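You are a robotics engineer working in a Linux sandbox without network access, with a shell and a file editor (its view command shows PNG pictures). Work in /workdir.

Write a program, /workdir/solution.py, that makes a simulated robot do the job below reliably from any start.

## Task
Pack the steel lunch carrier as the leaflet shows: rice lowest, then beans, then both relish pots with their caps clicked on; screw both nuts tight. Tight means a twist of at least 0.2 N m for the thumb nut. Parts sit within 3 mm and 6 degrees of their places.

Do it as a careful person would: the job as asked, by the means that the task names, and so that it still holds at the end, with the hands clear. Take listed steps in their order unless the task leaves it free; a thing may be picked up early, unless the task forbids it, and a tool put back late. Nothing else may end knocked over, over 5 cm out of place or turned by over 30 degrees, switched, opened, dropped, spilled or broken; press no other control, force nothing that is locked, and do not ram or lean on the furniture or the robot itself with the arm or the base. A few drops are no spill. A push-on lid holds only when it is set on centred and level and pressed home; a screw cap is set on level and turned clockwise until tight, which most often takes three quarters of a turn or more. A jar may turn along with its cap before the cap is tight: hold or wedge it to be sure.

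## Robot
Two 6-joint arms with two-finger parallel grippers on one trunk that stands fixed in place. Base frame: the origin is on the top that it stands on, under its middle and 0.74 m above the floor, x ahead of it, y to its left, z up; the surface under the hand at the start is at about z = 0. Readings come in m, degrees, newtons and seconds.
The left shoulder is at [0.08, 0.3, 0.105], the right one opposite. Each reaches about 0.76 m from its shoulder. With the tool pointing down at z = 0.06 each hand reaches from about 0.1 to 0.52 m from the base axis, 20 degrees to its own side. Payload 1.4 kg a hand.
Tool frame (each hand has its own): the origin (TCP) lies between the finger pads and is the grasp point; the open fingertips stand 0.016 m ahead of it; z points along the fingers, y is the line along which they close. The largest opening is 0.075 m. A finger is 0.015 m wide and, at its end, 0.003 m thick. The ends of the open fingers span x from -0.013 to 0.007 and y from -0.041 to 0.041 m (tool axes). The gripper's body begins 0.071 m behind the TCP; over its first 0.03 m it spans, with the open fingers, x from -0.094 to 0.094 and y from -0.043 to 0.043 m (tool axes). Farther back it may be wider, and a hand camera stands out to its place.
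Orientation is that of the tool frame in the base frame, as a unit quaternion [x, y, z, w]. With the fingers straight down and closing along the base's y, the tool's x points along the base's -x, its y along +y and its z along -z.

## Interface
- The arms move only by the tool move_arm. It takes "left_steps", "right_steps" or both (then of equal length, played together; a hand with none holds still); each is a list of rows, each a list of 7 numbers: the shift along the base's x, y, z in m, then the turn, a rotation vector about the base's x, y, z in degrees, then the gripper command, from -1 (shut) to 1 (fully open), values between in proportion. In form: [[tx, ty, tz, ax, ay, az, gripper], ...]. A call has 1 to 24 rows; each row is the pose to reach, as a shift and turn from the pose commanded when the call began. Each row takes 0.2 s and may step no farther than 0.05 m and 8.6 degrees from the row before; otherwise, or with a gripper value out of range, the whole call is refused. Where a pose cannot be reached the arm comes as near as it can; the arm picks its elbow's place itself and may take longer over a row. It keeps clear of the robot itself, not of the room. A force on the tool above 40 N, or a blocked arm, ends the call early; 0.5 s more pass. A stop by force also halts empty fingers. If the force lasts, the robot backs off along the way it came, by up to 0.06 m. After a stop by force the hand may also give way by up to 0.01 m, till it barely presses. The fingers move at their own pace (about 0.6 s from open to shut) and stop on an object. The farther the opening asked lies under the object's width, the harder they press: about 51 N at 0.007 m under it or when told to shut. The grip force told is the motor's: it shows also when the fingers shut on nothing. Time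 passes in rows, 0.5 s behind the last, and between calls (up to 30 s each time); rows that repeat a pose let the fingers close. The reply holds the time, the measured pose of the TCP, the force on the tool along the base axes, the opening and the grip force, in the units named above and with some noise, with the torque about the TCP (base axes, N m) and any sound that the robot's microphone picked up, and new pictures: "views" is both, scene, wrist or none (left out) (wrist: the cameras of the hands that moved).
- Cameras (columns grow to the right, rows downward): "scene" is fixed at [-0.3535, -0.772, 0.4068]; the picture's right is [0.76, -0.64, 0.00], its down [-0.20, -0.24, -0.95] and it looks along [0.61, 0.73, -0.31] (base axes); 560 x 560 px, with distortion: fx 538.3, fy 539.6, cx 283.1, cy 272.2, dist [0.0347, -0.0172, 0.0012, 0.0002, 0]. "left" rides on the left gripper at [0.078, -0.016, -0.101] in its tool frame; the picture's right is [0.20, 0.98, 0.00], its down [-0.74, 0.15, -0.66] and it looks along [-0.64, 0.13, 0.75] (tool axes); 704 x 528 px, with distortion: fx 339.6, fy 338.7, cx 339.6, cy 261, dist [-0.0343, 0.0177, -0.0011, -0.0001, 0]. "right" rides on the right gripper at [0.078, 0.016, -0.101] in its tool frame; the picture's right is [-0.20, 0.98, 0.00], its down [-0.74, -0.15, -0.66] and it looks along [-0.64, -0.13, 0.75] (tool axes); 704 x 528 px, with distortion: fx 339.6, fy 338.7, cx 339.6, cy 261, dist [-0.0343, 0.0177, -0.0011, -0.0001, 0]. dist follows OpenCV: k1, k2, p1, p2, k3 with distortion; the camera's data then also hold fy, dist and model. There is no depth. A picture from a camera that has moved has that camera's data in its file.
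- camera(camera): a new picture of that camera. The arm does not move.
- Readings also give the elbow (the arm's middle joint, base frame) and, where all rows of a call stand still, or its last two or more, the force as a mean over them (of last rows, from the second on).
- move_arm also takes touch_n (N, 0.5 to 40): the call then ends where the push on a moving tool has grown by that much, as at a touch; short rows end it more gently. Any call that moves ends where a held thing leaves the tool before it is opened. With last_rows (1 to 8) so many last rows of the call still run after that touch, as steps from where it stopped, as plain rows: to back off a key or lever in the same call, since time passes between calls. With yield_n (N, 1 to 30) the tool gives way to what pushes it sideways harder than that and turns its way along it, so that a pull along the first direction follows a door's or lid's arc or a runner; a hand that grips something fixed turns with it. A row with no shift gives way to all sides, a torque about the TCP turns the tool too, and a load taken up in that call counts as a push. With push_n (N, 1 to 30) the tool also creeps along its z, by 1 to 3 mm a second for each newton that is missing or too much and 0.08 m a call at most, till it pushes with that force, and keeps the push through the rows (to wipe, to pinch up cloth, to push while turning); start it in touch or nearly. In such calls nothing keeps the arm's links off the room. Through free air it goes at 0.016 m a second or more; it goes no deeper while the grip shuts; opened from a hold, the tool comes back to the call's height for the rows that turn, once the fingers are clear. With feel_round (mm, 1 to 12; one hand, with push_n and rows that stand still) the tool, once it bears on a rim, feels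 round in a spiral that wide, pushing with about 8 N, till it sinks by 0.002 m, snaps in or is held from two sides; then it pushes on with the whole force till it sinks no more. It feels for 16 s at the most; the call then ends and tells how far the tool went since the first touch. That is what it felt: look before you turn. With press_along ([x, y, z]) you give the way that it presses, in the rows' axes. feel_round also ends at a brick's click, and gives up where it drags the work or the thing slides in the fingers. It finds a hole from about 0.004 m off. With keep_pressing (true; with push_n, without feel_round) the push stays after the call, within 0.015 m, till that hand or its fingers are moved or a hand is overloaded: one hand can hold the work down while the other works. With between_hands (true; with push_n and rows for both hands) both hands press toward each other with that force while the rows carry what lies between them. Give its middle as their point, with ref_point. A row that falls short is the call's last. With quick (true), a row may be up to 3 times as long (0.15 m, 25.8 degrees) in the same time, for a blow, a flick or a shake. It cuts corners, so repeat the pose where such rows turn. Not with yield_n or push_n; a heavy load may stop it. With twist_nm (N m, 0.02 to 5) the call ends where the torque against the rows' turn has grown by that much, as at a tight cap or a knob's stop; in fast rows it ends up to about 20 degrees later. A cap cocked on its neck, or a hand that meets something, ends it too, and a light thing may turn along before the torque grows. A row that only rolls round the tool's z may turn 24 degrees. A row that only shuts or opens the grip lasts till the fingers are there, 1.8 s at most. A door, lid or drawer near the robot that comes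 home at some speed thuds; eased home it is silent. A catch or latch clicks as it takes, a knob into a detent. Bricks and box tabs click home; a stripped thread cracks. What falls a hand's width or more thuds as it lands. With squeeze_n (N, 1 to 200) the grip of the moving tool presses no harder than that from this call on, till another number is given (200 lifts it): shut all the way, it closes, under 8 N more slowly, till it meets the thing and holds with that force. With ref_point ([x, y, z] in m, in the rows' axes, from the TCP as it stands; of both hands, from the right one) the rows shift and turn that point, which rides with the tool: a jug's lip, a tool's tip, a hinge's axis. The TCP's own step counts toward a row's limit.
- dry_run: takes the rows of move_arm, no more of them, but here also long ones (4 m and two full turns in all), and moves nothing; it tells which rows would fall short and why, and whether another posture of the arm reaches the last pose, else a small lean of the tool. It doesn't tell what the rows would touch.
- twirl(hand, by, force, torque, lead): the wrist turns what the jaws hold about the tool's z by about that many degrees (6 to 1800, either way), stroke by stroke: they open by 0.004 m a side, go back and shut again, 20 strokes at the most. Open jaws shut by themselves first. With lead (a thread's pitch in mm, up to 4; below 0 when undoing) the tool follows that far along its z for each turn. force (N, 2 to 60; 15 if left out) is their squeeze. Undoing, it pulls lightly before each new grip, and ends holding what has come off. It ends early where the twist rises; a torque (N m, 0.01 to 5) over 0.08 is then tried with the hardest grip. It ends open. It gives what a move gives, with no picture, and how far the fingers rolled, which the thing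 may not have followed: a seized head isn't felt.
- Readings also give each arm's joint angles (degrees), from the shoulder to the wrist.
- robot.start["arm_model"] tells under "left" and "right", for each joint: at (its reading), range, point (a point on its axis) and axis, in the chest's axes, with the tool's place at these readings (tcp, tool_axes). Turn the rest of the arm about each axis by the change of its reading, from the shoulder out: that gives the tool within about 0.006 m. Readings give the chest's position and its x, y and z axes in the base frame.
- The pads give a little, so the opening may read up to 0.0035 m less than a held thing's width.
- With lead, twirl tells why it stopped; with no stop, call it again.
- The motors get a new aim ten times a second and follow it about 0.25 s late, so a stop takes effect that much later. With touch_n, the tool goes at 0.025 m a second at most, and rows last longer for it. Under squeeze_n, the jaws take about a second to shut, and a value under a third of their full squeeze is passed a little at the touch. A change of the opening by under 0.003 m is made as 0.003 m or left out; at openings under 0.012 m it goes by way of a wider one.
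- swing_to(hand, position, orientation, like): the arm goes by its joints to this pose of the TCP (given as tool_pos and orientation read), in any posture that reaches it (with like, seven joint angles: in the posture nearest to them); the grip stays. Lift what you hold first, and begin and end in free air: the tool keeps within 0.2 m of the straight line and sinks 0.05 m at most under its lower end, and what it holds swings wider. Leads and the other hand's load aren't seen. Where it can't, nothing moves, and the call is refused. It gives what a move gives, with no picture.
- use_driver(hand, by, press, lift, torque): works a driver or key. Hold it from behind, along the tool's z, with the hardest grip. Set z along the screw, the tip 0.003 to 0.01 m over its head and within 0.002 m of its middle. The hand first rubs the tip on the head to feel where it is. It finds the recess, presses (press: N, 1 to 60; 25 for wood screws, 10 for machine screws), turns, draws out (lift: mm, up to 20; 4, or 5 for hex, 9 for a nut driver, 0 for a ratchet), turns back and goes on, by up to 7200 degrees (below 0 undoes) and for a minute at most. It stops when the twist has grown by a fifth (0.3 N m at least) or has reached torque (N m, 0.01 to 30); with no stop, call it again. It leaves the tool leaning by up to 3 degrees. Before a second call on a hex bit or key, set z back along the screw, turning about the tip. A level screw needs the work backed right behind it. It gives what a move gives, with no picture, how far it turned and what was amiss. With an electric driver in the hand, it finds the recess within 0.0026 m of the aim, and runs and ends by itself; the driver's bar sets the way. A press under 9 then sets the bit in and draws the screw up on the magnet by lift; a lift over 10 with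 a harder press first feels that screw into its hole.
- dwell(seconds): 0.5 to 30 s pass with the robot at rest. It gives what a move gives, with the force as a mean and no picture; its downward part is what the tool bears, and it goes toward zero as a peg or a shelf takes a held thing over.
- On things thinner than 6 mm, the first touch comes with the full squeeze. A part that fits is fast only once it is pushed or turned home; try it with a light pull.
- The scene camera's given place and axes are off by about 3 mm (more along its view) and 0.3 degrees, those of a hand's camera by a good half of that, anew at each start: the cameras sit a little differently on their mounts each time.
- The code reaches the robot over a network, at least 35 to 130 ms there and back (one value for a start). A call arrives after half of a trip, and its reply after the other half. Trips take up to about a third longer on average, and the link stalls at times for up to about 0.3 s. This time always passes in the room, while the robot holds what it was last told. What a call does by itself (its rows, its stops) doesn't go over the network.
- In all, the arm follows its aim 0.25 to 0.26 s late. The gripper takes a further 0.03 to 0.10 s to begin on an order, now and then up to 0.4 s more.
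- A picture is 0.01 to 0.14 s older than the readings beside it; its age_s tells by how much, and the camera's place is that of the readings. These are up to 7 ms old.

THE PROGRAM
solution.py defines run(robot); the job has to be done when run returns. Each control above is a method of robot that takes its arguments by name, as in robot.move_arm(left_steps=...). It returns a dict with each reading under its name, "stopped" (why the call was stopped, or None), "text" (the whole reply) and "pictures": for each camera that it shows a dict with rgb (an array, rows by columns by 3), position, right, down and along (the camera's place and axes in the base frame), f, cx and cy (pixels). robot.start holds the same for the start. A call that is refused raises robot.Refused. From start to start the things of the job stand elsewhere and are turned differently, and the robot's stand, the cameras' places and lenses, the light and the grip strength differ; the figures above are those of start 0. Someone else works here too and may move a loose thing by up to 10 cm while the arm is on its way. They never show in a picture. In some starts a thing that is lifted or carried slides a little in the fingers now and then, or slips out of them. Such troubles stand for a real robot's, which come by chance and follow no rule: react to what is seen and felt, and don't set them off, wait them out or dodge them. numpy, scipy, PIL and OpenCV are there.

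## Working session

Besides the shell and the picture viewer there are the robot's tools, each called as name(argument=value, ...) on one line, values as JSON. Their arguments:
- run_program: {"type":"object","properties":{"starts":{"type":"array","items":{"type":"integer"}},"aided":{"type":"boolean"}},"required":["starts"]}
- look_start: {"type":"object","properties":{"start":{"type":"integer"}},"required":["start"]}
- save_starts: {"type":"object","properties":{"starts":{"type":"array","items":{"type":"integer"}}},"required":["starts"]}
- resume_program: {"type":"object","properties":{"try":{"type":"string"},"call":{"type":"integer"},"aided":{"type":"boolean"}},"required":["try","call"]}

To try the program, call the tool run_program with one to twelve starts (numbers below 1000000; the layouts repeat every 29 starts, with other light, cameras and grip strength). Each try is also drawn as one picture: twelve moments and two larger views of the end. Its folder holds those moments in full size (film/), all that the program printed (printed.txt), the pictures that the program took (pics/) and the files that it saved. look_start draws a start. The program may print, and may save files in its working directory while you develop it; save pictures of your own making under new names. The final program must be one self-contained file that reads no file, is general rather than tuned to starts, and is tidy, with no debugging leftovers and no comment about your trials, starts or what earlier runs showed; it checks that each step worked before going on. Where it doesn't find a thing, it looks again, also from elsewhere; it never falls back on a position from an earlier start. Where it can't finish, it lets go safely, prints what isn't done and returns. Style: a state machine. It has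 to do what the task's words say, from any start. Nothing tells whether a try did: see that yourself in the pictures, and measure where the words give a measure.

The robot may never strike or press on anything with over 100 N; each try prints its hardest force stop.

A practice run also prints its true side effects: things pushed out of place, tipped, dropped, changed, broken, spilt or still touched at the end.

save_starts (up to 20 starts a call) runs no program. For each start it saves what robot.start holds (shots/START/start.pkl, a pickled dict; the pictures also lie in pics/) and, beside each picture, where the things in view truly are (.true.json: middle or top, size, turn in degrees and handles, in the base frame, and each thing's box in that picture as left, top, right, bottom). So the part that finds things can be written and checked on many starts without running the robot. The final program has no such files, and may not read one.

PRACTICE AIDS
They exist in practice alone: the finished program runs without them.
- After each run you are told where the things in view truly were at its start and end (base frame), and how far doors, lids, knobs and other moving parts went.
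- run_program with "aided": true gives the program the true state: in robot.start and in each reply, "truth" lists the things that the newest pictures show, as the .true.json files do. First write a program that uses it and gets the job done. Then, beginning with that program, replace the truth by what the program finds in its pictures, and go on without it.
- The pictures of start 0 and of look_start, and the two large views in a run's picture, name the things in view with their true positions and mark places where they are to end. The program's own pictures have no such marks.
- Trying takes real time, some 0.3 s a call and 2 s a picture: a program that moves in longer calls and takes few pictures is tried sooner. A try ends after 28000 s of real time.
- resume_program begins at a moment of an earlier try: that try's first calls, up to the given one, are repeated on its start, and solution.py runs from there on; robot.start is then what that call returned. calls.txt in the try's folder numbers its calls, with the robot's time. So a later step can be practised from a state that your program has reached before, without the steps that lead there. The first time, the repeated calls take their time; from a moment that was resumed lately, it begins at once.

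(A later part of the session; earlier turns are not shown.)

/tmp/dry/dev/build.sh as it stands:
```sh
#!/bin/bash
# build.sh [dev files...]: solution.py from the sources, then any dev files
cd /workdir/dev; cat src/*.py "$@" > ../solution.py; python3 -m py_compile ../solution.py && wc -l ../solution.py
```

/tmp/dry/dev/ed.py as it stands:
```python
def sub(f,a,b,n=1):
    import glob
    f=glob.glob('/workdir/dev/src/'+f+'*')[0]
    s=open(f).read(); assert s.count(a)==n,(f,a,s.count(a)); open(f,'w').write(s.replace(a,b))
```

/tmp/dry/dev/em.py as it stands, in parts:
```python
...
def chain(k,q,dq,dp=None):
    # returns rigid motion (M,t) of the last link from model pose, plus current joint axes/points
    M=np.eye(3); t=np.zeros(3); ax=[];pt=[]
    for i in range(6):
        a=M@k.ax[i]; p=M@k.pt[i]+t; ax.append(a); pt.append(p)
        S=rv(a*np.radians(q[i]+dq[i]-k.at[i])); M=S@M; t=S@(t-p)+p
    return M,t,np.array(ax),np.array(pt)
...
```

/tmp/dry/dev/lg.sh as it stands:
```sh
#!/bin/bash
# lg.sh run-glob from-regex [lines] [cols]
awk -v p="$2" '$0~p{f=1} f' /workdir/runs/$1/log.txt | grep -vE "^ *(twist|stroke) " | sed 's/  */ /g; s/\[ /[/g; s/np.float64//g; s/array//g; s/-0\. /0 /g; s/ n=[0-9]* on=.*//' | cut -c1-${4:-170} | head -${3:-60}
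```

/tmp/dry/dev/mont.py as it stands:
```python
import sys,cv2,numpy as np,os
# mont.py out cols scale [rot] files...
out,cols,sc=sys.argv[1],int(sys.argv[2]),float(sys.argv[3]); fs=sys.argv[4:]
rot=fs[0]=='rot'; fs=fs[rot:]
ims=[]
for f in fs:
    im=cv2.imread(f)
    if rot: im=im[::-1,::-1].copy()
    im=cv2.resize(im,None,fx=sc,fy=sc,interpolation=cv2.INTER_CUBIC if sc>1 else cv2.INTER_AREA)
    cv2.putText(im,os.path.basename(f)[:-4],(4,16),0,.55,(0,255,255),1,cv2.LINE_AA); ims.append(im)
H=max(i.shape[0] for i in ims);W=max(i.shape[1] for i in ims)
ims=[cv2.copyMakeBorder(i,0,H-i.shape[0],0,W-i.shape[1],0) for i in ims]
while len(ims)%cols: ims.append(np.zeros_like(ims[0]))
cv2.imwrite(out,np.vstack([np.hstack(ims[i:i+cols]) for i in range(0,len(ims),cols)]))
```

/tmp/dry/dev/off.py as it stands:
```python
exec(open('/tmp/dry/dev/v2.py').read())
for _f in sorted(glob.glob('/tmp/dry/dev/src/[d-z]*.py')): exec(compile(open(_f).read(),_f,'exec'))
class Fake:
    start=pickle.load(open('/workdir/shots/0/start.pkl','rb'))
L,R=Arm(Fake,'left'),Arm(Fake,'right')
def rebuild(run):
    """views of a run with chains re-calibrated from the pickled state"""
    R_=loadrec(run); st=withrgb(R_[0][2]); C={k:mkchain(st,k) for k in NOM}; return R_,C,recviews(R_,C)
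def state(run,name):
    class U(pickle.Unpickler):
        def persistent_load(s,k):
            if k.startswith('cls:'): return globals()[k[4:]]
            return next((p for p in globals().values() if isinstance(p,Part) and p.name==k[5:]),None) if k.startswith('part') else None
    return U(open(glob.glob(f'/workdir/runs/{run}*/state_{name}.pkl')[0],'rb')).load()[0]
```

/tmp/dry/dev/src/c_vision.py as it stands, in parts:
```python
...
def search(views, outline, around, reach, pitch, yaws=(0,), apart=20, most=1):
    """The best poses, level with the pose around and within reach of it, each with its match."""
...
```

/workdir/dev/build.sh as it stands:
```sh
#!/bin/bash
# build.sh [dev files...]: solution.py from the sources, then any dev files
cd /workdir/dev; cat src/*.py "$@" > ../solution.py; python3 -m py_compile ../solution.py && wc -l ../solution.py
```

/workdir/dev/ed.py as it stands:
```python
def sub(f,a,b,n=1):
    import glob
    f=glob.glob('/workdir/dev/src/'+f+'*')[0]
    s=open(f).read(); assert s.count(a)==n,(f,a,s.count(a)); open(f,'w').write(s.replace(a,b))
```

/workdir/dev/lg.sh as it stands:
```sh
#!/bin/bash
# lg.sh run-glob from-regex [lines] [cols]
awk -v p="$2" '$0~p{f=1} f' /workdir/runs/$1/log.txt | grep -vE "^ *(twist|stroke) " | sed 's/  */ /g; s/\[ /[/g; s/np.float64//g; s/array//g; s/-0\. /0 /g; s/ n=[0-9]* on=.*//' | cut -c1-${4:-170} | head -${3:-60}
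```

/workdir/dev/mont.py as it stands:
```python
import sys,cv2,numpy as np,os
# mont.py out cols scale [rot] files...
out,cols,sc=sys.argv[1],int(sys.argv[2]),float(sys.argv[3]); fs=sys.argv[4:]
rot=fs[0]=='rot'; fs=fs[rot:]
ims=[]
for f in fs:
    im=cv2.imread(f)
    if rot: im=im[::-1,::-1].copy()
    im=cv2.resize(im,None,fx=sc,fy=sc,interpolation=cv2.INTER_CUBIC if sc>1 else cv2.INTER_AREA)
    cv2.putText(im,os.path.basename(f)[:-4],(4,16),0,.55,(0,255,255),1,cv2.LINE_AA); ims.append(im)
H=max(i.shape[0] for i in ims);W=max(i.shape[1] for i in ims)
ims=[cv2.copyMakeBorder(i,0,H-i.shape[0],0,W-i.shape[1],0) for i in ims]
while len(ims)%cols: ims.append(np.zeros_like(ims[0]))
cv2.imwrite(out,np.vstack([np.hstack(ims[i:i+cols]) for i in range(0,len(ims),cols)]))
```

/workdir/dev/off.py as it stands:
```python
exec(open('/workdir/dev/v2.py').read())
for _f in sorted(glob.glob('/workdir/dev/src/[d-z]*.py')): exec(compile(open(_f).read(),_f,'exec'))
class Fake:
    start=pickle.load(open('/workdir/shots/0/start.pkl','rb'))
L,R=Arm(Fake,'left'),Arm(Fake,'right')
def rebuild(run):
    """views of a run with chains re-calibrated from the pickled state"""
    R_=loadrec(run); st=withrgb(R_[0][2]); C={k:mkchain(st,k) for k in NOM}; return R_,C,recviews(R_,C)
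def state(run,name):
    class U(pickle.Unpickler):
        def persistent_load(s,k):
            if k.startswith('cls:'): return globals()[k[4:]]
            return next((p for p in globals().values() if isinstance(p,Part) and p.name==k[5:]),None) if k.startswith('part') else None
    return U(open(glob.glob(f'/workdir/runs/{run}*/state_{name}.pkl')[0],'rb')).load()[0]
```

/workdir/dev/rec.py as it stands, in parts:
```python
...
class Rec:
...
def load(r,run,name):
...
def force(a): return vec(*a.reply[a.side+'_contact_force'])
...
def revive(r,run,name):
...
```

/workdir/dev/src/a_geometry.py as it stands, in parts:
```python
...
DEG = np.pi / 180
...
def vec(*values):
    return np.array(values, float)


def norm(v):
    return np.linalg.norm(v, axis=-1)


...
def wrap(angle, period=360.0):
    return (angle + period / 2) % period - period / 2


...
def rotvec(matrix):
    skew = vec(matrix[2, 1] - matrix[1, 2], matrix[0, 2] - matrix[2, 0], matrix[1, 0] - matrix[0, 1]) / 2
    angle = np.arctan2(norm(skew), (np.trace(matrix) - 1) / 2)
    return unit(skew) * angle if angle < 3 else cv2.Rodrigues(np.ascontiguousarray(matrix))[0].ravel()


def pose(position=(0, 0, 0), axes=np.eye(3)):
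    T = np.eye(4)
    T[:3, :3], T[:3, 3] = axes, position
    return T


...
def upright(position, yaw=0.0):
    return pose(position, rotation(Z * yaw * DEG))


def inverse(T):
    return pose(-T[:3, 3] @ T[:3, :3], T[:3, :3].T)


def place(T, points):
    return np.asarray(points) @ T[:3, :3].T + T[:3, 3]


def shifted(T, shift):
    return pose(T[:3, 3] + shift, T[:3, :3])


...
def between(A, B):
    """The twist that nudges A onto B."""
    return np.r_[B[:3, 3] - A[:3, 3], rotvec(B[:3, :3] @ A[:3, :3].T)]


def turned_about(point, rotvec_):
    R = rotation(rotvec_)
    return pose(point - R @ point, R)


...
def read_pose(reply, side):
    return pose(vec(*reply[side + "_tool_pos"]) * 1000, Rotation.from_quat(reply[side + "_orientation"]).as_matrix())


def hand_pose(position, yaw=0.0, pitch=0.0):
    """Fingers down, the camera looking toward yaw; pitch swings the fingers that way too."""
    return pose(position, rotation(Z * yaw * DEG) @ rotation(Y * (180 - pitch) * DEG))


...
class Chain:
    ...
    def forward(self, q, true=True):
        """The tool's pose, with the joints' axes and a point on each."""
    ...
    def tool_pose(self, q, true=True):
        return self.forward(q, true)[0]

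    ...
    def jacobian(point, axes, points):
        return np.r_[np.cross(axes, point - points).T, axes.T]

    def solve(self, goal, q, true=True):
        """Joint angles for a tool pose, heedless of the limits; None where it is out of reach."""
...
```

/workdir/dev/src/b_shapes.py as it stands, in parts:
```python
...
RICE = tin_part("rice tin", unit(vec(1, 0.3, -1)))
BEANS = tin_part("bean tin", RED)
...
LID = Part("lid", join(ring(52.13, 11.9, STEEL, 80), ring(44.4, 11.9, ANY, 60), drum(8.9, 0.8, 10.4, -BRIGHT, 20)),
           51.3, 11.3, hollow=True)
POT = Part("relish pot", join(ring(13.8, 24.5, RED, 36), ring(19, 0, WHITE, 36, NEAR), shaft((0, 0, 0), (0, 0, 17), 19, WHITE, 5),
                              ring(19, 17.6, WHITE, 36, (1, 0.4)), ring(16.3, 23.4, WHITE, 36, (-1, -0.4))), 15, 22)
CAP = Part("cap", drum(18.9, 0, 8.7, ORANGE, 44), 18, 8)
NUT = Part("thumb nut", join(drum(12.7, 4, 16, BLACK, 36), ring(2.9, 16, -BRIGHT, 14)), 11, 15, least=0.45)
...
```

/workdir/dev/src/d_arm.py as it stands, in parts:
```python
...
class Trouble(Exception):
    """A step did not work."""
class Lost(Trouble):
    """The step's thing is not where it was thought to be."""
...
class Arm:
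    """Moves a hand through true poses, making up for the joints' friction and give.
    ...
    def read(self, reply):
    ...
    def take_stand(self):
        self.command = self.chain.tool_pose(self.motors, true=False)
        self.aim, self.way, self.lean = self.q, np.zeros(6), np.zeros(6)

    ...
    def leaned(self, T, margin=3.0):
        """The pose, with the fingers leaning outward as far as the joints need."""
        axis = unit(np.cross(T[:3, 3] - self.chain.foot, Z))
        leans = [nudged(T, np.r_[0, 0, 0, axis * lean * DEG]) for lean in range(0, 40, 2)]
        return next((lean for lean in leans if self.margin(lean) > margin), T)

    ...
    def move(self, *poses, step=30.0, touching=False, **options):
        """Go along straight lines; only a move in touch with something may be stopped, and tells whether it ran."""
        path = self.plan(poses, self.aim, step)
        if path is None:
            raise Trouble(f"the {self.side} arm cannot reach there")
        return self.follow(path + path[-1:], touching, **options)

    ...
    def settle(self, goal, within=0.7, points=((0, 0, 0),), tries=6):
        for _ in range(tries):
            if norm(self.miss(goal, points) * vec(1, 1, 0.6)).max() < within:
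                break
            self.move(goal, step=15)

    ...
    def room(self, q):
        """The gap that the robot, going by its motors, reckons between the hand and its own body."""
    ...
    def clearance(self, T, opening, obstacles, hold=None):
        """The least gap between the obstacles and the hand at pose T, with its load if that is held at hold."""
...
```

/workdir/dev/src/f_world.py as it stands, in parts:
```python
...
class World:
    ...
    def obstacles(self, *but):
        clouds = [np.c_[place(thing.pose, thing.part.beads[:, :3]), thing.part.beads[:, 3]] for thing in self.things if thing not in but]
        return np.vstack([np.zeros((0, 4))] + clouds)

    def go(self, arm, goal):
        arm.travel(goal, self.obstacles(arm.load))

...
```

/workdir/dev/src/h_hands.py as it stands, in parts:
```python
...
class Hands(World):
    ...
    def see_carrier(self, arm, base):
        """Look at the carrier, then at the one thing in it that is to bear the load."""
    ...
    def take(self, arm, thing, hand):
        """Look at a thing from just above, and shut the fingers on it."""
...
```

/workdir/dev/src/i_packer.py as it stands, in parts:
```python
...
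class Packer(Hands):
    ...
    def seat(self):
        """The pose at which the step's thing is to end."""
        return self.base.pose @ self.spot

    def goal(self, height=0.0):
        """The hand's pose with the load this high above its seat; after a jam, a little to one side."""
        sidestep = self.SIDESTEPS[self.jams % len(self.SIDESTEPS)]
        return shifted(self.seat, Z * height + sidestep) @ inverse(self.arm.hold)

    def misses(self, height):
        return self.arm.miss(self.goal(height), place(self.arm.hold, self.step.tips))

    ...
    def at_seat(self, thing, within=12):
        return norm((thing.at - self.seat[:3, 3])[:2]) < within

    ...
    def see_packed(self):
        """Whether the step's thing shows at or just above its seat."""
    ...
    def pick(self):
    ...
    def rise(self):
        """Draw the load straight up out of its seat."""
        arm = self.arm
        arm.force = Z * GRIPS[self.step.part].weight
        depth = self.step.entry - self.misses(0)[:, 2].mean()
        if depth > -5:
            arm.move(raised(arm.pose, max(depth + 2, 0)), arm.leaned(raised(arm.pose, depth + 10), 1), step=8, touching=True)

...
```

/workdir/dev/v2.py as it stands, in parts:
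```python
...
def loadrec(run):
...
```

```bash
cd /workdir/dev; ./lg.sh 041_start38 '===== rice' 50 | grep -vE "base|nb |push|suited|dry_run"; ./lg.sh 041_start41 '===== right thumb' 70 | grep -E "grasp|loose|shut|load|TROUB"; grep -h "PLACED \(spoon\|fork\)" /workdir/runs/041_start{56,36,41}/log.txt | sed 's/.*TRUE//'
```

```text
===== rice tin
> start_over 32
> choose 33
 grasp rice tin 5.34 [203.92 316.53 7.95] pitch 37.0 yaw 24.26
> pick 34
 loose 0.92 [-0.56 -0.53 0. 0 0.01 -0.23] [0.14 0.13 -0.69 0.15 -0.42 0. ]
 ears [1.03, 0.18, 0.11, 0.24, 0.23, 0.09, 0.17, 0.17, 0.17]
 shut 2.9 57.1 [0.21 -0.03 0.11 -0.15 -0.11 0.16]
 load [0.93, 0.87] 2 [-1.9 -1.75 0.04 0.05 0.52 2.46] 2.9
> carry 44
 carry 8.99
 load [0.86, 0.8] 2 [0.01 0.12 0.23 0.08 -0.15 0.22] 2.9
 carrier 0.74 100 [0.02 -0.08 0.02] [-0.1 0.36 -0.23 -0.26 0.21 -0.03]
 carrier 0.62 100 [0.24 -0.29 0.12] [-0.03 0.04 -0.35 -0.24 0.17 0. ]
> line_up 47
 load [0.86, 0.81] 2 [0.1 0.07 -0.03 0.09 -0.06 0.12] 2.9
 carrier 0.81 159 [-0.04 0.01 0.01] [0.2 -0.07 -0.42 -0.23 0.15 -0.01]
 carrier 0.69 159 [-0.33 0.12 0.03] [0.05 -0.02 -0.41 -0.23 0.17 0. ]
 set [-0.16 0.1 -0.09 0.11 0.1 -0.11]
> lower 57
 down 123.0 [0.14 -0.2 0.79 0.24 -0.2 0.44] [1.7 -1.4 1.1]
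 down 103.0 [0.25 0.87 -0.44 0.94 0.87 -1.36] [0.9 -2.5 -2.9]
 # 60 move_arm stopped in row 9 (left hand): the held thing left the tool; the commanded pose is now the measured one
TROUBLE the rice tin is not in the fingers 60
> seek 60
 carrier 0.67 93 [-0.09 0.01 -0.01] [0.43 -0.07 -0.17 -0.31 -0.07 0.05]
 carrier 0.55 94 [-0.86 1.12 -0.54] [0.12 -0.16 -0.16 -0.21 0.01 0 ]
 ears [0.15, 0.0, 0.0, 0.0, 0.0, 0.02, 0.04, 0.0, 0.04]
 PLACED rice tin [0.12, 0.0, 0.04] [0. 0. 0. 0. 0. 0.] ('TRUE', ([0.3, -0.9, 6. ]), 0, 0)
> look_round 65
TROUBLE the rice tin was not found 101
> give_up 101
> finish 101
> report 102
END ['rice tin', 'lid of the rice tin', 'bean tin', 'lid of the bean tin', 'relish tin', 'left relish pot', 'right relish pot', 'cap of the left relish pot', 'cap of the 
 grasp thumb nut 6.2 [150.44 -396.91 8.02] pitch 20.0 yaw -141.67
 loose 0.67 [2.38 -0.56 0. 0. 0. -0.06] [-0.59 0.14 -0.4 0.03 0.04 -0.03]
 shut 25.9 26.9 [-0.29 -0.46 -1.14 0.09 0.37 -0.37]
 load [0.63, 0.83] 2 [-1.43 -1.48 -1.47 -0.81 -1.21 0. ] 25.9
TROUBLE the thumb nut has slid in the fingers 474
 grasp thumb nut 7.75 [153.08 -398.41 8.02] pitch 20.0 yaw -141.17
 loose 0.71 [1.33 0.38 0. 0. 0. -0.01] [-0.33 -0.09 -0.54 0.03 -0.05 -0.01]
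 shut 25.5 27.1 [0.37 0.18 -0.31 -0.11 0.03 -0.33]
 load [0.62, 0.81] 2 [-1.97 -1.49 -1.8 -0.04 -0.48 0 ] 25.5
TROUBLE the thumb nut has slid in the fingers 489
 grasp thumb nut 7.3 [148.71 -401.73 8.03] pitch 20.0 yaw -141.06
 loose 0.74 [2.31 0.78 0. 0. 0. -0.07] [-0.58 -0.19 -0.52 -0.03 -0.04 -0.01]
 shut 25.5 27.6 [-0.22 -0.19 -0.43 0.16 0.18 -0.08]
 load [0.73, 0.88] 2 [-1.71 -1.4 -1.62 0.45 -1.02 0 ] 25.5
TROUBLE the thumb nut has slid in the fingers 505
 grasp thumb nut 8.57 [151.27 -402.1 8.03] pitch 20.0 yaw -141.08
 loose 0.68 [1.36 0.61 0. 0. 0. -0.04] [-0.34 -0.15 -0.5 -0.01 -0.05 0 ]
 shut 25.5 26.9 [-0.94 -0.44 -0.03 -0.25 -0.08 -0.23]
 load [0.67, 0.85] 2 [-2.17 -1.56 -1.59 0.25 0.05 0 ] 25.5
TROUBLE the thumb nut has slid in the fingers 522
 grasp thumb nut 6.24 [147.79 -399.83 8.03] pitch 20.0 yaw -141.07
 loose 0.75 [1.94 0.74 0. 0. 0. -0.08] [-0.49 -0.18 -0.38 -0.03 0 -0.01]
 shut 25.5 28.2 [-0.18 0.84 -0.32 0.41 0.18 -0.51]
 load [0.71, 0.74] 2 [-1. -1.11 -1.11 -0.97 -1.62 -0.01] 25.5
TROUBLE the thumb nut has slid in the fingers 538
 grasp thumb nut 6.04 [147.78 -399.26 8.03] pitch 20.0 yaw -141.06
 loose 0.69 [1.5 0.77 0. 0. 0. -0.07] [-0.38 -0.19 -0.4 -0.04 -0.02 0 ]
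 shut 25.5 26.4 [-0.39 -0.31 0.03 0.06 0.3 -0.07]
 load [0.81, 0.83] 2 [-0.8 -0.11 -0.8 1.95 0.17 0 ] 25.5
', array([-31. ,  72.1,   6. ]), 1, 0)
', array([30. , 71.1,  6. ]), 0, 0)
', array([-30.1,  71.7,   6. ]), 1, 0)
', array([30.2, 70.9,  6. ]), 0, 0)
', array([-30. ,  71.1,   6. ]), 2, 0)
', array([30. , 72.1,  6. ]), 0, 0)
```

```bash
cd /workdir/dev; cat > t.py <<'EOF'
exec(open('/workdir/dev/off.py').read())
R_=loadrec(sys.argv[1])
for i in range(int(sys.argv[2]),int(sys.argv[3])):
    k,kw,r=R_[i]
    s=sys.argv[4]
    print(i,k,len(kw.get(s+'_steps',[])),r.get(s+'_tool_pos'),r.get(s+'_contact_force'),r.get(s+'_width'),r.get('heard'),[(t['centre'],t['yaw'],t['tilt']) for t in r.get('truth',[]) if sys.argv[5] in t['name']])
EOF
python3 t.py 041_start38 56 66 left 'rice tin'; grep -h -A5 "===== \(rice\|bean\|relish\) tin" /dev/null; for r in /workdir/runs/039* /workdir/runs/041*; do awk '/=====/{n=$2} /^  down [0-9]/ && (n=="rice"||n=="bean"||n=="relish"){gsub(/\[|\]/,""); if ($5>2||$8>2) printf "%s %s z=%s,%s; ", n,$2,$5,$8}' $r/log.txt; done; python3 mont.py /tmp/m.png 2 0.7 /workdir/runs/041_start38/p50.jpg /workdir/runs/041_start38/q65.jpg
```

```text
56 move_arm 2 [0.1992, -0.0926, 0.2002] [0.7, 1.7, -3.0] 0.0029 None [([0.245, -0.083, 0.167], -91.0, 1)]
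57 move_arm 2 [0.1988, -0.0925, 0.201] [0.2, 0.8, -3.0] 0.0029 None [([0.245, -0.082, 0.168], -91.0, 1)]
58 move_arm 7 [0.1995, -0.0927, 0.1857] [1.7, -1.4, 1.1] 0.0029 None [([0.245, -0.083, 0.153], -91.0, 1)]
59 move_arm 5 [0.1987, -0.0925, 0.1641] [0.9, -2.5, -2.9] 0.0029 None [([0.245, -0.082, 0.131], -91.0, 0)]
60 move_arm 9 [0.2018, -0.1025, 0.0842] [1.0, -1.0, 3.2] 0.0 None [([0.245, -0.083, 0.029], -91.0, 0)]
61 move_arm 2 [0.2014, -0.1026, 0.0846] [0.3, 0.1, 0.1] 0.0181 None [([0.245, -0.083, 0.029], -91.0, 0)]
62 move_arm 4 [0.2017, -0.1018, 0.1085] [0.8, 0.2, -1.5] 0.0181 None [([0.245, -0.083, 0.029], -91.0, 0)]
63 move_arm 8 [0.2009, -0.0911, 0.2548] [-1.4, 2.6, -2.2] 0.0181 None [([0.245, -0.083, 0.029], -91.0, 0)]
64 dwell 0 [0.2009, -0.0912, 0.2548] [-1.3, 2.5, -2.3] 0.0181 None [([0.245, -0.083, 0.029], -91.0, 0)]
65 camera 0 None None None None [([0.245, -0.083, 0.029], -91.0, 0)]
rice 103.0 z=1.34,2.07; rice 8 z=2.29,3.55; rice 0 z=1.09,2.01; bean 55.0 z=2.28,2.57; bean 8 z=4.79,5.61; relish 8 z=2.32,2.66; rice 103.0 z=7.02,9.75; rice 8 z=0.92,2.09; relish 7.0 z=1.79,2.05; rice 8 z=1.75,2.59; rice 123.0 z=2.18,2.1; rice 103.0 z=2.52,2.42; rice 8 z=3.37,4.63; rice 103.0 z=2.57,2.61; rice 8 z=2.26,2.6; rice 8 z=1.46,2.82; rice 8 z=1.73,2.24; bean 8 z=2.64,2.67; relish 7.0 z=11.7,14.97; rice 8 z=2.42,3.09; rice 8 z=2.16,2.31; bean 55.0 z=1.25,2.18; relish 8 z=1.72,2.14; rice 8 z=2.04,2.27; rice 103.0 z=3.9,5.05; rice 8 z=2.09,1.86; relish 7.0 z=3.45,4.2; relish 8 z=2.17,2.74; rice 8 z=2.79,2.93; rice 123.0 z=1.72,2.39; rice 8 z=2.6,3.54; 
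```

View /tmp/m.png

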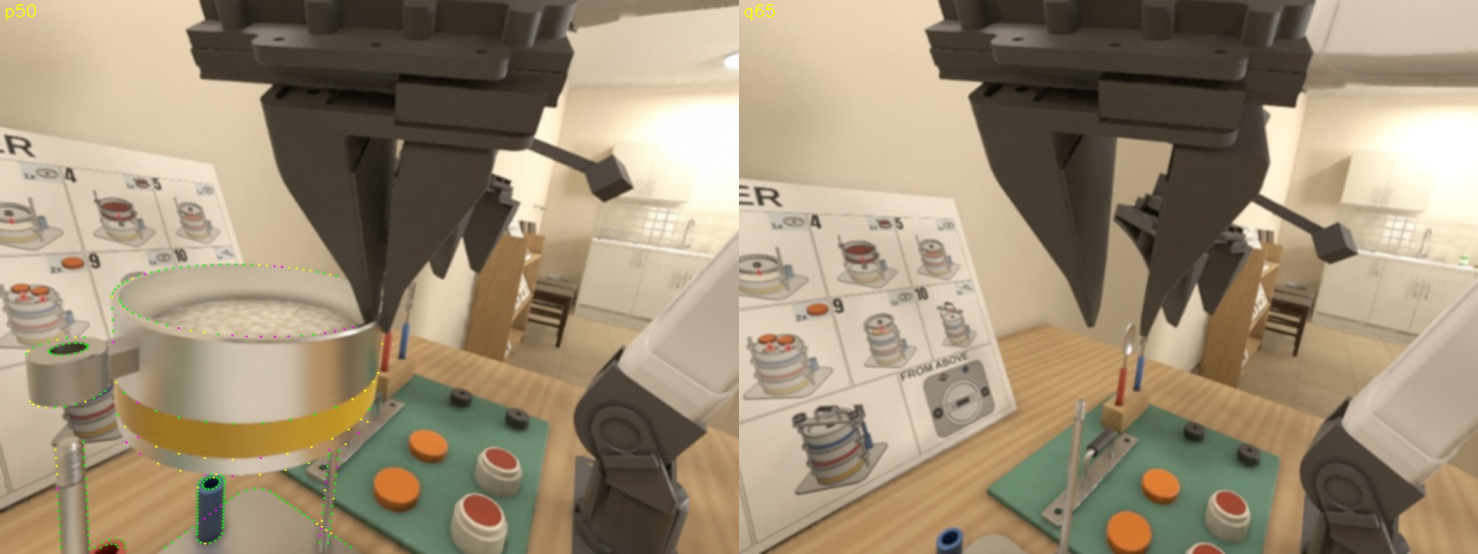

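```bash
cd /workdir/dev; cat > t2.py <<'EOF'
exec(open('/workdir/dev/off.py').read())
for run,rng in (('041_start38',range(55,63)),('034_start7',range(50,56))):
  R_=loadrec(run); W=state(run,'s0'); c=W.left.chain; a=W.left
  for i in rng:
    k,kw,r=R_[i]
    if 'left_tool_pos' not in r: continue
    q=c.solve(read_pose(r,'left'),np.array(r['left_joint angles'])[c.real]*DEG,False); T=c.tool_pose(q)
    print(i,T[:3,3],rotvec(T[:3,:3]@hand_pose((0,0,0),-66,37)[:3,:3].T)/DEG,q/DEG,'room %.1f'%a.room(q),'clear %.1f'%a.clearance(T,3,W.obstacles(*[t for t in W.things if t is not W.frame])),r['left_contact_force'],[(t['centre'][2],t['tilt']) for t in r.get('truth',[]) if 'rice tin' in t['name']])
  print(R_[60][2]['text'][:900] if '38' in run else '')
EOF
python3 t2.py
```

```text
55 [198.64 -91.02 198.21] [-0.69  0.03 -3.32] [69.87  7.8  84.39 49.58 88.37  1.58] room 97.9 clear 50.0 [0.6, -1.1, -1.6] [(0.168, 1)]
56 [199.56 -89.91 197.03] [-0.42  0.11 -3.51] [69.64  7.85 84.47 49.73 88.14  1.23] room 99.4 clear 50.0 [0.7, 1.7, -3.0] [(0.167, 1)]
57 [199.15 -89.82 197.83] [-0.44  0.21 -3.21] [69.71  7.85 84.29 49.93 88.28  1.58] room 98.5 clear 50.0 [0.2, 0.8, -3.0] [(0.168, 1)]
58 [199.94 -89.87 182.55] [-0.3   0.24 -3.2 ] [69.62  7.49 88.16 46.57 88.25  1.5 ] room 99.0 clear 43.6 [1.7, -1.4, 1.1] [(0.153, 1)]
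59 [199.28 -89.47 160.97] [-0.04  0.24 -3.1 ] [69.8   7.12 93.4  41.95 88.49  1.66] room 98.0 clear 30.7 [0.9, -2.5, -2.9] [(0.131, 0)]
60 [202.84 -98.51  80.84] [-3.15 -1.34 -3.27] [ 70.     8.71 111.6   18.6   88.8    1.52] room 84.8 clear 16.9 [1.0, -1.0, 3.2] [(0.029, 0)]
61 [202.45 -98.62  81.22] [-3.18 -1.19 -3.32] [ 69.99   8.7  111.52  18.73  88.64   1.57] room 85.0 clear 17.0 [0.3, 0.1, 0.1] [(0.029, 0)]
62 [202.6  -98.06 105.12] [-3.23 -0.87 -3.35] [ 69.75   7.38 107.41  24.24  88.21   1.55] room 93.2 clear 18.4 [0.8, 0.2, -1.5] [(0.029, 0)]
time_s: 112.2
left_tool_pos: [0.2018, -0.1025, 0.0842]
left_orientation: [0.53, 0.772, -0.213, 0.279]
left_contact_force: [1.0, -1.0, 3.2]
left_torque: [0.1, 0.09, 0.0]
left_width: 0.0
left_finger_force: 39.8
left_joint angles: [70.0, 8.8, 0.0, 111.5, 18.7, 88.7, 1.5]
left_elbow: [0.081, 0.2431, 0.3661]
right_tool_pos: [0.239, -0.3327, 0.1984]
right_orientation: [0.095, 0.985, -0.005, 0.141]
right_contact_force: [0.6, 0.3, 0.9]
right_torque: [0.0, 0.0, 0.01]
right_width: 0.075
right_finger_force: 0.0
right_joint angles: [-11.2, -21.8, 0.0, 104.3, 81.3, 89.0, 0.0]
right_elbow: [-0.0169, -0.2849, 0.3498]
left joints allow a turn about the tool's z of: [120.0, -120.0]
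chest position: [0.0003, -0.0001, 0.1051]
chest axes: [[1.0, 0.0, 0.0], [0.0, 1.0, 0.0], [0.0, 0.0, 1.0]]
stopped in row 9 (left hand): the held thing left the tool; the commanded pose is now the measured one
50 [171.04 -71.1  199.02] [  2.05  -0.61 -17.92] [71.2   3.91 85.04 47.75 81.3  -9.57] room 103.8 clear 50.0 [-0.2, -1.6, -2.4] [(0.168, 0)]
51 [169.78 -71.71 199.01] [  2.26  -1.16 -17.64] [71.78  3.87 85.09 47.63 82.3  -9.2 ] room 102.3 clear 50.0 [1.1, -2.2, -0.4] [(0.168, 1)]
52 [171.44 -71.39 183.85] [  1.91  -0.53 -17.85] [71.12  3.22 89.35 44.05 81.19 -9.51] room 104.5 clear 45.5 [0.2, -0.8, -2.8] [(0.153, 1)]
53 [170.65 -71.08 168.47] [  1.24  -0.7  -17.91] [71.17  2.02 94.44 39.48 81.05 -9.41] room 103.6 clear 36.0 [0.1, 0.2, -2.2] [(0.137, 1)]
54 [173.03 -80.26 137.35] [ -1.    -2.25 -18.22] [ 71.43   1.59 103.11  28.53  81.29  -9.66] room 101.8 clear 23.3 [1.0, 0.7, 2.9] [(0.029, 0)]
55 [173.32 -80.14 137.47] [ -0.95  -2.26 -17.96] [ 71.45   1.6  103.06  28.59  81.49  -9.46] room 101.9 clear 23.2 [-0.5, 0.3, 1.4] [(0.029, 0)]
```

```bash
cd /workdir/dev; cat > x13.py <<'EOF'
def run(robot):
    r=Rec(robot); W=revive(r,'041_start38','s0')
    st=W.next_step
    while st!=W.lower: st=st()
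    arm,step=W.arm,W.step
    T,axes,pts=arm.chain.forward(arm.q); J=arm.chain.jacobian(place(T@arm.hold,Z*33),axes,pts)[:3]; print('C',(J/arm.STIFFNESS@J.T).round(2))
    for name,off,yaw,dF in (('0',(0,0),0,0),('f1.5',(0,-1.5),0,0),('b1.5',(0,1.5),0,0),('x+',(1.5,0),0,0),('x-',(-1.5,0),0,0),('yaw+',(0,0),1.5,0),('yaw-',(0,0),-1.5,0),
          ('f1.5 F',(0,-1.5),0,1.5),('x+ F',(1.5,0),0,1.5),('x- F',(-1.5,0),0,1.5),('yaw+ F',(0,0),1.5,1.5),('yaw- F',(0,0),-1.5,1.5),('0 F',(0,0),0,1.5)):
        arm.move(W.goal(step.entry-12),step=3,touching=True); out=[]
        arm.force=Z*(2.5-dF)
        for h in np.arange(step.entry-24,10,-14):
            g=shifted(turned_about(W.seat[:3,3],Z*yaw*DEG)@W.goal(h),vec(*off,0))
            arm.move(g,step=7,touching=True); lag=W.misses(h)[:,2].mean(); out.append(round(float(lag),1))
            if lag>6: break
        print(name,out,W.misses(h)[:,:2].ravel().round(1),force(arm))
        W.rise(); arm.move(W.goal(step.entry+12),step=15); W.see_carrier(arm,W.base); arm.move(W.goal(step.entry + 4), step=12); arm.settle(W.goal(step.entry + 4), 0.6, place(arm.hold, step.tips), 8)
EOF
./build.sh rec.py x13.py; grep "== state s0" /workdir/runs/041_start38/log.txt
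```

```text
2016 ../solution.py
== state s0 at call 32
```

resume_program(try="041_start38", call=32)

```text
start 38: the program ran to its end; ended at 371 s after 231 calls; force stops 0; side effects: lunch rice is still touched; picture: runs/042_start38/film.png
truly, at the start (base frame, m): lunch carrier frame middle [0.26, -0.083, 0.084], turned -91.0 degrees; rice tin middle [0.205, 0.314, 0.031], turned 0.0 degrees; dished tin lid middle [0.363, 0.444, 0.015], turned 180.0 degrees; bean tin middle [0.205, 0.184, 0.031], turned 0.0 degrees; dished tin lid middle [0.363, 0.314, 0.015], turned 180.0 degrees; relish tin middle [0.205, 0.444, 0.031], turned 0.0 degrees; dished tin lid middle [0.363, 0.184, 0.015], turned 180.0 degrees; relish pot middle [0.16, -0.221, 0.02], turned 180.0 degrees; relish pot middle [0.16, -0.289, 0.02], turned 180.0 degrees; carrying bar middle [0.29, -0.266, 0.032], turned -90.0 degrees; red lunch spoon middle [0.32, -0.356, 0.078], turned -90.0 degrees; blue lunch fork middle [0.32, -0.406, 0.077], turned -90.0 degrees; relish pot cap middle [0.228, -0.221, 0.013], turned 180.0 degrees; thumb nut middle [0.16, -0.396, 0.016], turned 180.0 degrees; relish pot cap middle [0.228, -0.289, 0.013], turned 180.0 degrees; thumb nut middle [0.228, -0.396, 0.016], turned 180.0 degrees
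truly, at the end (base frame, m): lunch carrier frame middle [0.26, -0.083, 0.084], turned -91.0 degrees; rice tin middle [0.245, -0.083, 0.168], turned -91.0 degrees; dished tin lid middle [0.363, 0.444, 0.015], turned 180.0 degrees; bean tin middle [0.205, 0.184, 0.031], turned 0.0 degrees; dished tin lid middle [0.363, 0.314, 0.015], turned 180.0 degrees; relish tin middle [0.205, 0.444, 0.031], turned 0.0 degrees; dished tin lid middle [0.363, 0.184, 0.015], turned 180.0 degrees; relish pot middle [0.16, -0.221, 0.02], turned 180.0 degrees; relish pot middle [0.16, -0.289, 0.02], turned 180.0 degrees; carrying bar middle [0.29, -0.266, 0.032], turned -90.0 degrees; red lunch spoon middle [0.32, -0.356, 0.078], turned -90.0 degrees; blue lunch fork middle [0.32, -0.406, 0.077], turned -90.0 degrees; relish pot cap middle [0.228, -0.221, 0.013], turned 180.0 degrees; thumb nut middle [0.16, -0.396, 0.016], turned 180.0 degrees; relish pot cap middle [0.228, -0.289, 0.013], turned 180.0 degrees; thumb nut middle [0.228, -0.396, 0.016], turned 180.0 degrees
C [[ 5.62  0.25  1.91]
 [ 0.25  6.72 -2.81]
 [ 1.91 -2.81  5.26]]
0 [0.9, 0.4, 1.2, 2.4, 2.6, 1.9, 2.3, 2.8] [-0.8  0.  -1.2  0. ] [-0.4  0.2 -1.5]
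f1.5 [3.6, 1.6, 1.3, 2.5, 2.8, 1.6, 2.1, 2.4] [-0.1 -1.5 -1.2 -1.5] [ 0.1  0.9 -1.1]
b1.5 [7.2] [ 0.9 -2.1  1.2 -2. ] [ 0.7 -1.8 -0.2]
x+ [0.3, -1.1, -1.3, 0.6, 0.9, 0.6, 1.2, 0.5] [1.5 0.2 1.4 0.2] [-0.3  1.  -1.4]
x- [1.0, 0.8, 2.4, 3.0, 2.4, 2.9, 1.9, 2.8] [-1.5  0.1 -1.3  0.1] [ 0.3 -0.2 -1.6]
yaw+ [2.0, 2.0, 3.2, 1.9, 2.6, 2.0, 1.7, 1.0] [-2.   0.3  1.1  0.3] [-0.2  1.1 -1.4]
yaw- [0.7, 1.8, 1.2, 1.3, 0.7, 0.6, 0.4, 1.1] [ 1.3  0.3 -1.5  0.3] [ 0.1  0.  -1.8]
f1.5 F [-4.0, -3.5, -3.6, -3.5, -4.2, -4.2, -3.4, -2.9] [-1.3  0.8 -1.5  0.8] [ 0.8  0.3 -0.6]
x+ F [-3.4, -3.3, -5.3, -3.1, -3.7, -2.8, -3.0, -4.1] [-0.3  1.9 -0.5  1.9] [ 0.  -1.1 -1.5]
x- F [-2.2, -1.8, -2.3, -2.0, -2.2, -2.2, -2.0, -1.6] [-1.9  1.3 -1.7  1.3] [ 0.6  0.2 -0.5]
yaw+ F [-3.8, -3.0, -2.7, -3.8, -3.0, -2.5, -2.6, -2.8] [-2.8  2.3  0.4  2.3] [ 0.2  0.4 -1. ]
yaw- F [-1.5, -1.4, -1.7, -1.7, -1.2, -2.3, -0.5, -2.1] [ 0.8  0.8 -2.1  0.8] [ 1.2  0.3 -0.5]
0 F [-0.3, -0.7, -4.0, -3.0, -2.4, -2.7, -2.5, -3.3] [-1.7  1.8 -1.4  1.8] [ 0.6 -1.  -1.2]
```

```bash
cd /workdir/dev; cat > e_.py <<'EOF'
from ed import sub
sub('h_','''        slide = between(held, load.pose)
        if load.part in (POT, CAP, NUT) and (norm(slide[:3]) > 1.8 or norm(slide[3:5]) > 2.5 * DEG):
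            raise Trouble(f"the {load.part.name} has slid in the fingers")
''','')
sub('h_','''        """Fit how the load sits in the fingers; that it has slid is believed only where it fits clearly better so.

        One picture cannot tell exactly how a small round part has slid, so that has to be gripped anew.
        """''','''        """Fit how the load sits in the fingers; that it has slid is believed only where it fits clearly better so."""''')
sub('i_','''    def pick(self):
''','''    def pick(self):
        """Take the thing and lift it. One picture cannot tell well how a small round part has slid, so that is gripped anew."""
''')
sub('i_','''        self.take(arm, thing, self.hand)
        if self.at_seat(thing):
''','''        self.take(arm, thing, self.hand)
        gripped = arm.hold
        if self.at_seat(thing):
''')
sub('i_','''        return self.carry if self.aside is None else self.put_aside
''','''        slide = between(gripped, arm.hold)
        if thing.part in (POT, CAP, NUT) and self.troubles < 2 and (norm(slide[:3]) > 1.8 or norm(slide[3:]) > 2.5 * DEG):
            raise Trouble(f"the {thing.part.name} has slid in the fingers")
        return self.carry if self.aside is None else self.put_aside
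''')
sub('i_','''        stages = [(step.entry - 12, 3), (step.entry - 32, 6), (8, 12)]
        for height, pace in [stage for stage in stages if 4 < stage[0] <= step.entry - 12]:
            arm.move(self.goal(height), step=pace, touching=True)
''','''        for number, height in enumerate(np.arange(step.entry - 12, 4, -16)):
            arm.move(self.goal(height), step=6 if number else 3, touching=True)
''')
sub('i_','''        if self.at_seat(thing, 60):
            self.go(arm, arm.leaned(self.goal(self.step.over + 15)))
            if self.see_packed():
                return self.inspect
        return self.look_round
''','''        side = np.sign(arm.chain.foot[1])
        viewpoints = (self.goal(self.step.over + 15), hand_pose(self.frame.at + vec(0, side * 140, 205), -side * 75, 10))
        for viewpoint in viewpoints if self.at_seat(thing, 60) else ():
            self.go(arm, arm.leaned(viewpoint))
            if self.see_packed():
                return self.inspect
        return self.look_round
''')
EOF
python3 e_.py; cat > bar3.py <<'EOF'
exec(open('/workdir/dev/off.py').read())
import re
for d in sorted(glob.glob('/workdir/runs/039*')+glob.glob('/workdir/runs/041*')):
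    run=os.path.basename(d); log=open(d+'/log.txt').read()
    if '===== carrying bar' not in log: continue
    R_=loadrec(run)
    sec=log.split(f'===== carrying bar')[1].split('=====')[0]
    for m in list(re.finditer(r'  set \[(.*)\]\n> lower (\d+)\n((?:  .*\n)*)(.*)',sec))[:2]:
        n=int(m[2]); tr=next(R_[i][2]['truth'] for i in range(n,0,-1) if R_[i][2].get('truth'))
        f=[t for _,_,r in R_[:n] for t in r.get('truth',[]) if 'frame' in t['name']][-1]; F=upright(vec(*f['centre'][:2],0)*1000,f['yaw'])@pose((0,-14.1,0))
        t=next(t for t in tr if 'bar' in t['name'])
        print(run[-7:],place(inverse(F),vec(*t['centre'])*1000).round(1),wrap(t['yaw']-f['yaw'],180),t['tilt'],'JAM' if 'TROUB' in m[4] else 'ok ',re.findall(r'down (\S+) \[(.*?)\]',m[3])[-1],re.search(r'pitch (\S+)',sec)[1])
EOF
python3 bar3.py | sed 's/  */ /g'
```

```text
start14 [ -1.4 0.1 195. ] 1.0 0 ok ('0', '-0.76 -2.55 1.55 0.11 -2.4 0.11') 35.0
start17 [ -0.8 -0. 195. ] 1.0 0 ok ('0', '-0.45 -0.09 -0.05 -0.08 -0.12 0.44') 28.0
start18 [ -1.2 0.2 196. ] 0.0 0 ok ('0', '-0.93 -2.48 1.65 -0.94 -2.48 1.02') 28.0
start19 [ -0.5 0.1 196. ] 0.0 1 ok ('0', '-1.09 -3.2 -0.36 -1.2 -3.21 -2.3 ') 28.0
start21 [ 0.3 -0.9 196. ] 0.0 1 ok ('0', '-1.13 -0.78 -0.9 -0.87 -0.8 -0.52') 28.0
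start22 [ -0. -0.9 196. ] 0.0 1 ok ('0', '-0.83 1.16 -0.67 -1.35 1.12 0.44') 28.0
start23 [ 0. -0.9 196. ] 0.0 1 JAM ('0', ' 0.92 -1.91 3.65 0.41 -1.88 5.36') 28.0
start23 [ 0. -0.9 196. ] 0.0 1 ok ('0', '-0.28 1.17 -0.28 -0.29 1.16 0.45') 28.0
_start8 [ 0.2 0.1 196. ] 0.0 0 ok ('0', ' 0.24 0.4 -0.57 0.25 0.39 -0.31') 28.0
start29 [ -2.1 -0.8 196. ] 0.0 1 JAM ('6.0', '-0.23 1.91 10.11 0.96 2.05 12.81') 35.0
start29 [ -1. 0.1 196. ] 0.0 0 ok ('0', ' 0.41 0.31 -0.71 -0.28 0.21 -0.26') 35.0
start30 [ 0.7 -0.9 197. ] 1.0 1 ok ('0', ' 0.57 0.45 -0.95 0.27 0.45 -0.98') 28.0
start32 [ -0.5 0.5 196. ] 0.0 1 ok ('0', ' 0.2 -0.36 -0.36 -0.07 -0.29 -0.29') 28.0
start36 [ 0.2 0.1 195. ] 0.0 1 ok ('0', '-0.28 1.24 0.24 -0.19 1.23 0.76') 28.0
start39 [ -0.5 -1.2 196. ] 0.0 0 JAM ('0', ' 1.97 -2. 4.13 2.72 -1.83 3.14') 35.0
start39 [ 0.7 -0.4 196. ] 0.0 1 ok ('0', ' 0.62 -0.19 -0.09 0.98 -0.11 0.12') 35.0
start41 [ -1.2 0.1 195. ] 0.0 1 JAM ('0', '-1.96 0.65 3.98 -2.22 0.64 5.53') 28.0
start41 [ -1.2 0.1 196. ] 0.0 0 ok ('0', '-2.21 -2.29 -0.79 -2.96 -2.3 -2.18') 28.0
start49 [ 0.2 0.1 196. ] 0.0 1 ok ('0', '-0.19 -0.26 -0.87 0.18 -0.26 -0.67') 28.0
start53 [ -0.5 0.1 196. ] 0.0 0 ok ('0', ' 0.28 0.36 -0.41 0.48 0.35 -0.3 ') 28.0
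start54 [ -0.4 1. 194. ] 0.0 4 JAM ('6.0', ' 0.6 2.22 10.72 0.71 2.12 15.49') 28.0
start54 [ -0.3 -0. 195. ] 1.0 1 ok ('0', '-0.05 0.64 -0.83 -0.27 0.67 -0.15') 28.0
start55 [ -0.5 0.1 196. ] 1.0 1 ok ('0', '-0.17 0.43 -0.6 0.54 0.5 -0.13') 28.0
start56 [ 0. 1.1 195. ] 0.0 0 JAM ('0', '-0.95 -1.76 4.99 -0.87 -1.76 5.03') 28.0
start56 [ -1. 0.1 195. ] 0.0 0 JAM ('0', ' 0.16 -2.4 5.35 -0.21 -2.41 4.72') 28.0
```

```bash
cd /workdir/runs; for d in 03[4-9]_* 041*; do awk -v d=$d '/grasp/{g=$0} /TROUBLE.*(not where it was)/{t=$0} /  found/{if(t!=""){print d, substr(g,1,52), "=>", $0; t=""}}' $d/log.txt; done | sed 's/  */ /g' | cut -c1-150
```

```text
034_start20 grasp lid 8.99 [359.17 183.33 8.03] pitch 12.0 y => found lid 0 8.0 [306.02 206.65 8.26] -25.45 0.99
035_start7 grasp fork 8.29 [ 338.86 -396.81 8. ] pitch 15 => found fork 0 8.0 [ 341.46 -397.31 8.01] -77.19 0.72
037_start13 grasp bean tin 8.72 [213.44 180.63 8.05] pitch 2 => found bean tin 0 8.0 [279.8 169.44 7.98] -1.57 0.75
037_start2 grasp relish tin 8.69 [194.52 447.17 8.08] pitch => found relish tin 0 8.0 [231.66 421.4 8.07] -0.8 0.74
037_start4 grasp rice tin 7.25 [218.58 312.84 7.98] pitch 4 => found rice tin 0 8.0 [244.51 299.68 7.94] -0.1 0.74
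038_start8 grasp lid 8.99 [374.4 303.33 7.83] pitch 12.0 y => found lid 0 8.0 [278.65 319.76 8. ] 0.36 0.76
039_start19 grasp spoon 8.68 [ 314.3 -353.14 8.09] pitch 1 => found fork 1 8.0 [ 315.28 -402.49 8. ] 125.49 0.6
039_start21 grasp lid 9.0 [351.1 313.01 7.94] pitch 12.0 ya => found lid 0 8.0 [349.69 372.68 7.83] 0.45 0.98
041_start30 grasp lid 8.99 [372.92 311.87 7.89] pitch 12.0 y => found lid 0 8.0 [335.09 180.8 8.09] -1.57 0.94
041_start54 grasp cap 8.63 [ 223.31 -295.32 8.03] pitch 32. => found cap 0 8.0 [ 194.19 -359.86 7.95] 67.44 0.76
```

```bash
cd /workdir/dev; python3 - <<'EOF'
import json,glob
for f in sorted(glob.glob('/workdir/shots/8/**/*.true.json',recursive=True))[:3]:
    d=json.load(open(f))
    for t in (d if isinstance(d,list) else d.get('things',d.get('truth'))):
        if 'board' in t['name']: print({k:v for k,v in t.items() if k!='box'})
EOF
cat > x14.py <<'EOF'
def run(robot):
    r=Rec(robot); W=revive(r,'041_start38','s0')
    send=Arm.send; fired=set()
    def bad(s,commands,**o):
        ok=send(s,commands,**o)
        if s.load and s.load.part in (RICE,LID,BEANS) and W.step.name not in fired and W.at_seat(s.load) and W.misses(0)[:,2].mean()<{RICE:90,LID:22,BEANS:80}[s.load.part]:
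            fired.add(W.step.name); s.opening=25; send(s,[s.command]*4); s.opening=0; s.take_stand(); raise Lost('forced drop')
        return ok
    Arm.send=bad
    W.steps=W.steps[:4]
    W.run(W.next_step)
EOF
./build.sh rec.py x14.py
```

```text
2011 ../solution.py
```

resume_program(try="041_start38", call=32, aided=true)

```text
start 38: the program ran to its end; ended at 303 s after 166 calls; force stops 0; side effects: none; picture: runs/043_start38/film.png
truly, at the start (base frame, m): lunch carrier frame middle [0.26, -0.083, 0.084], turned -91.0 degrees; rice tin middle [0.205, 0.314, 0.031], turned 0.0 degrees; dished tin lid middle [0.363, 0.444, 0.015], turned 180.0 degrees; bean tin middle [0.205, 0.184, 0.031], turned 0.0 degrees; dished tin lid middle [0.363, 0.314, 0.015], turned 180.0 degrees; relish tin middle [0.205, 0.444, 0.031], turned 0.0 degrees; dished tin lid middle [0.363, 0.184, 0.015], turned 180.0 degrees; relish pot middle [0.16, -0.221, 0.02], turned 180.0 degrees; relish pot middle [0.16, -0.289, 0.02], turned 180.0 degrees; carrying bar middle [0.29, -0.266, 0.032], turned -90.0 degrees; red lunch spoon middle [0.32, -0.356, 0.078], turned -90.0 degrees; blue lunch fork middle [0.32, -0.406, 0.077], turned -90.0 degrees; relish pot cap middle [0.228, -0.221, 0.013], turned 180.0 degrees; thumb nut middle [0.16, -0.396, 0.016], turned 180.0 degrees; relish pot cap middle [0.228, -0.289, 0.013], turned 180.0 degrees; thumb nut middle [0.228, -0.396, 0.016], turned 180.0 degrees
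truly, at the end (base frame, m): lunch carrier frame middle [0.26, -0.083, 0.084], turned -91.0 degrees; rice tin middle [0.245, -0.083, 0.029], turned -91.0 degrees; dished tin lid middle [0.245, -0.083, 0.048], turned 137.0 degrees; bean tin middle [0.245, -0.083, 0.077], turned -91.0 degrees; dished tin lid middle [0.245, -0.083, 0.096], turned 146.0 degrees; relish tin middle [0.205, 0.444, 0.031], turned 0.0 degrees; dished tin lid middle [0.363, 0.184, 0.015], turned 180.0 degrees; relish pot middle [0.16, -0.221, 0.02], turned 180.0 degrees; relish pot middle [0.16, -0.289, 0.02], turned 180.0 degrees; carrying bar middle [0.29, -0.266, 0.032], turned -90.0 degrees; red lunch spoon middle [0.32, -0.356, 0.078], turned -90.0 degrees; blue lunch fork middle [0.32, -0.406, 0.077], turned -90.0 degrees; relish pot cap middle [0.228, -0.221, 0.013], turned 180.0 degrees; thumb nut middle [0.16, -0.396, 0.016], turned 180.0 degrees; relish pot cap middle [0.228, -0.289, 0.013], turned 180.0 degrees; thumb nut middle [0.228, -0.396, 0.016], turned 180.0 degrees
rice tin: forced drop
rice tin: the rice tin does not sit in its place
lid of the rice tin: forced drop
bean tin: the bean tin is not in the fingers
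bean tin: forced drop
lid of the bean tin: forced drop
The lunch carrier is packed.
```

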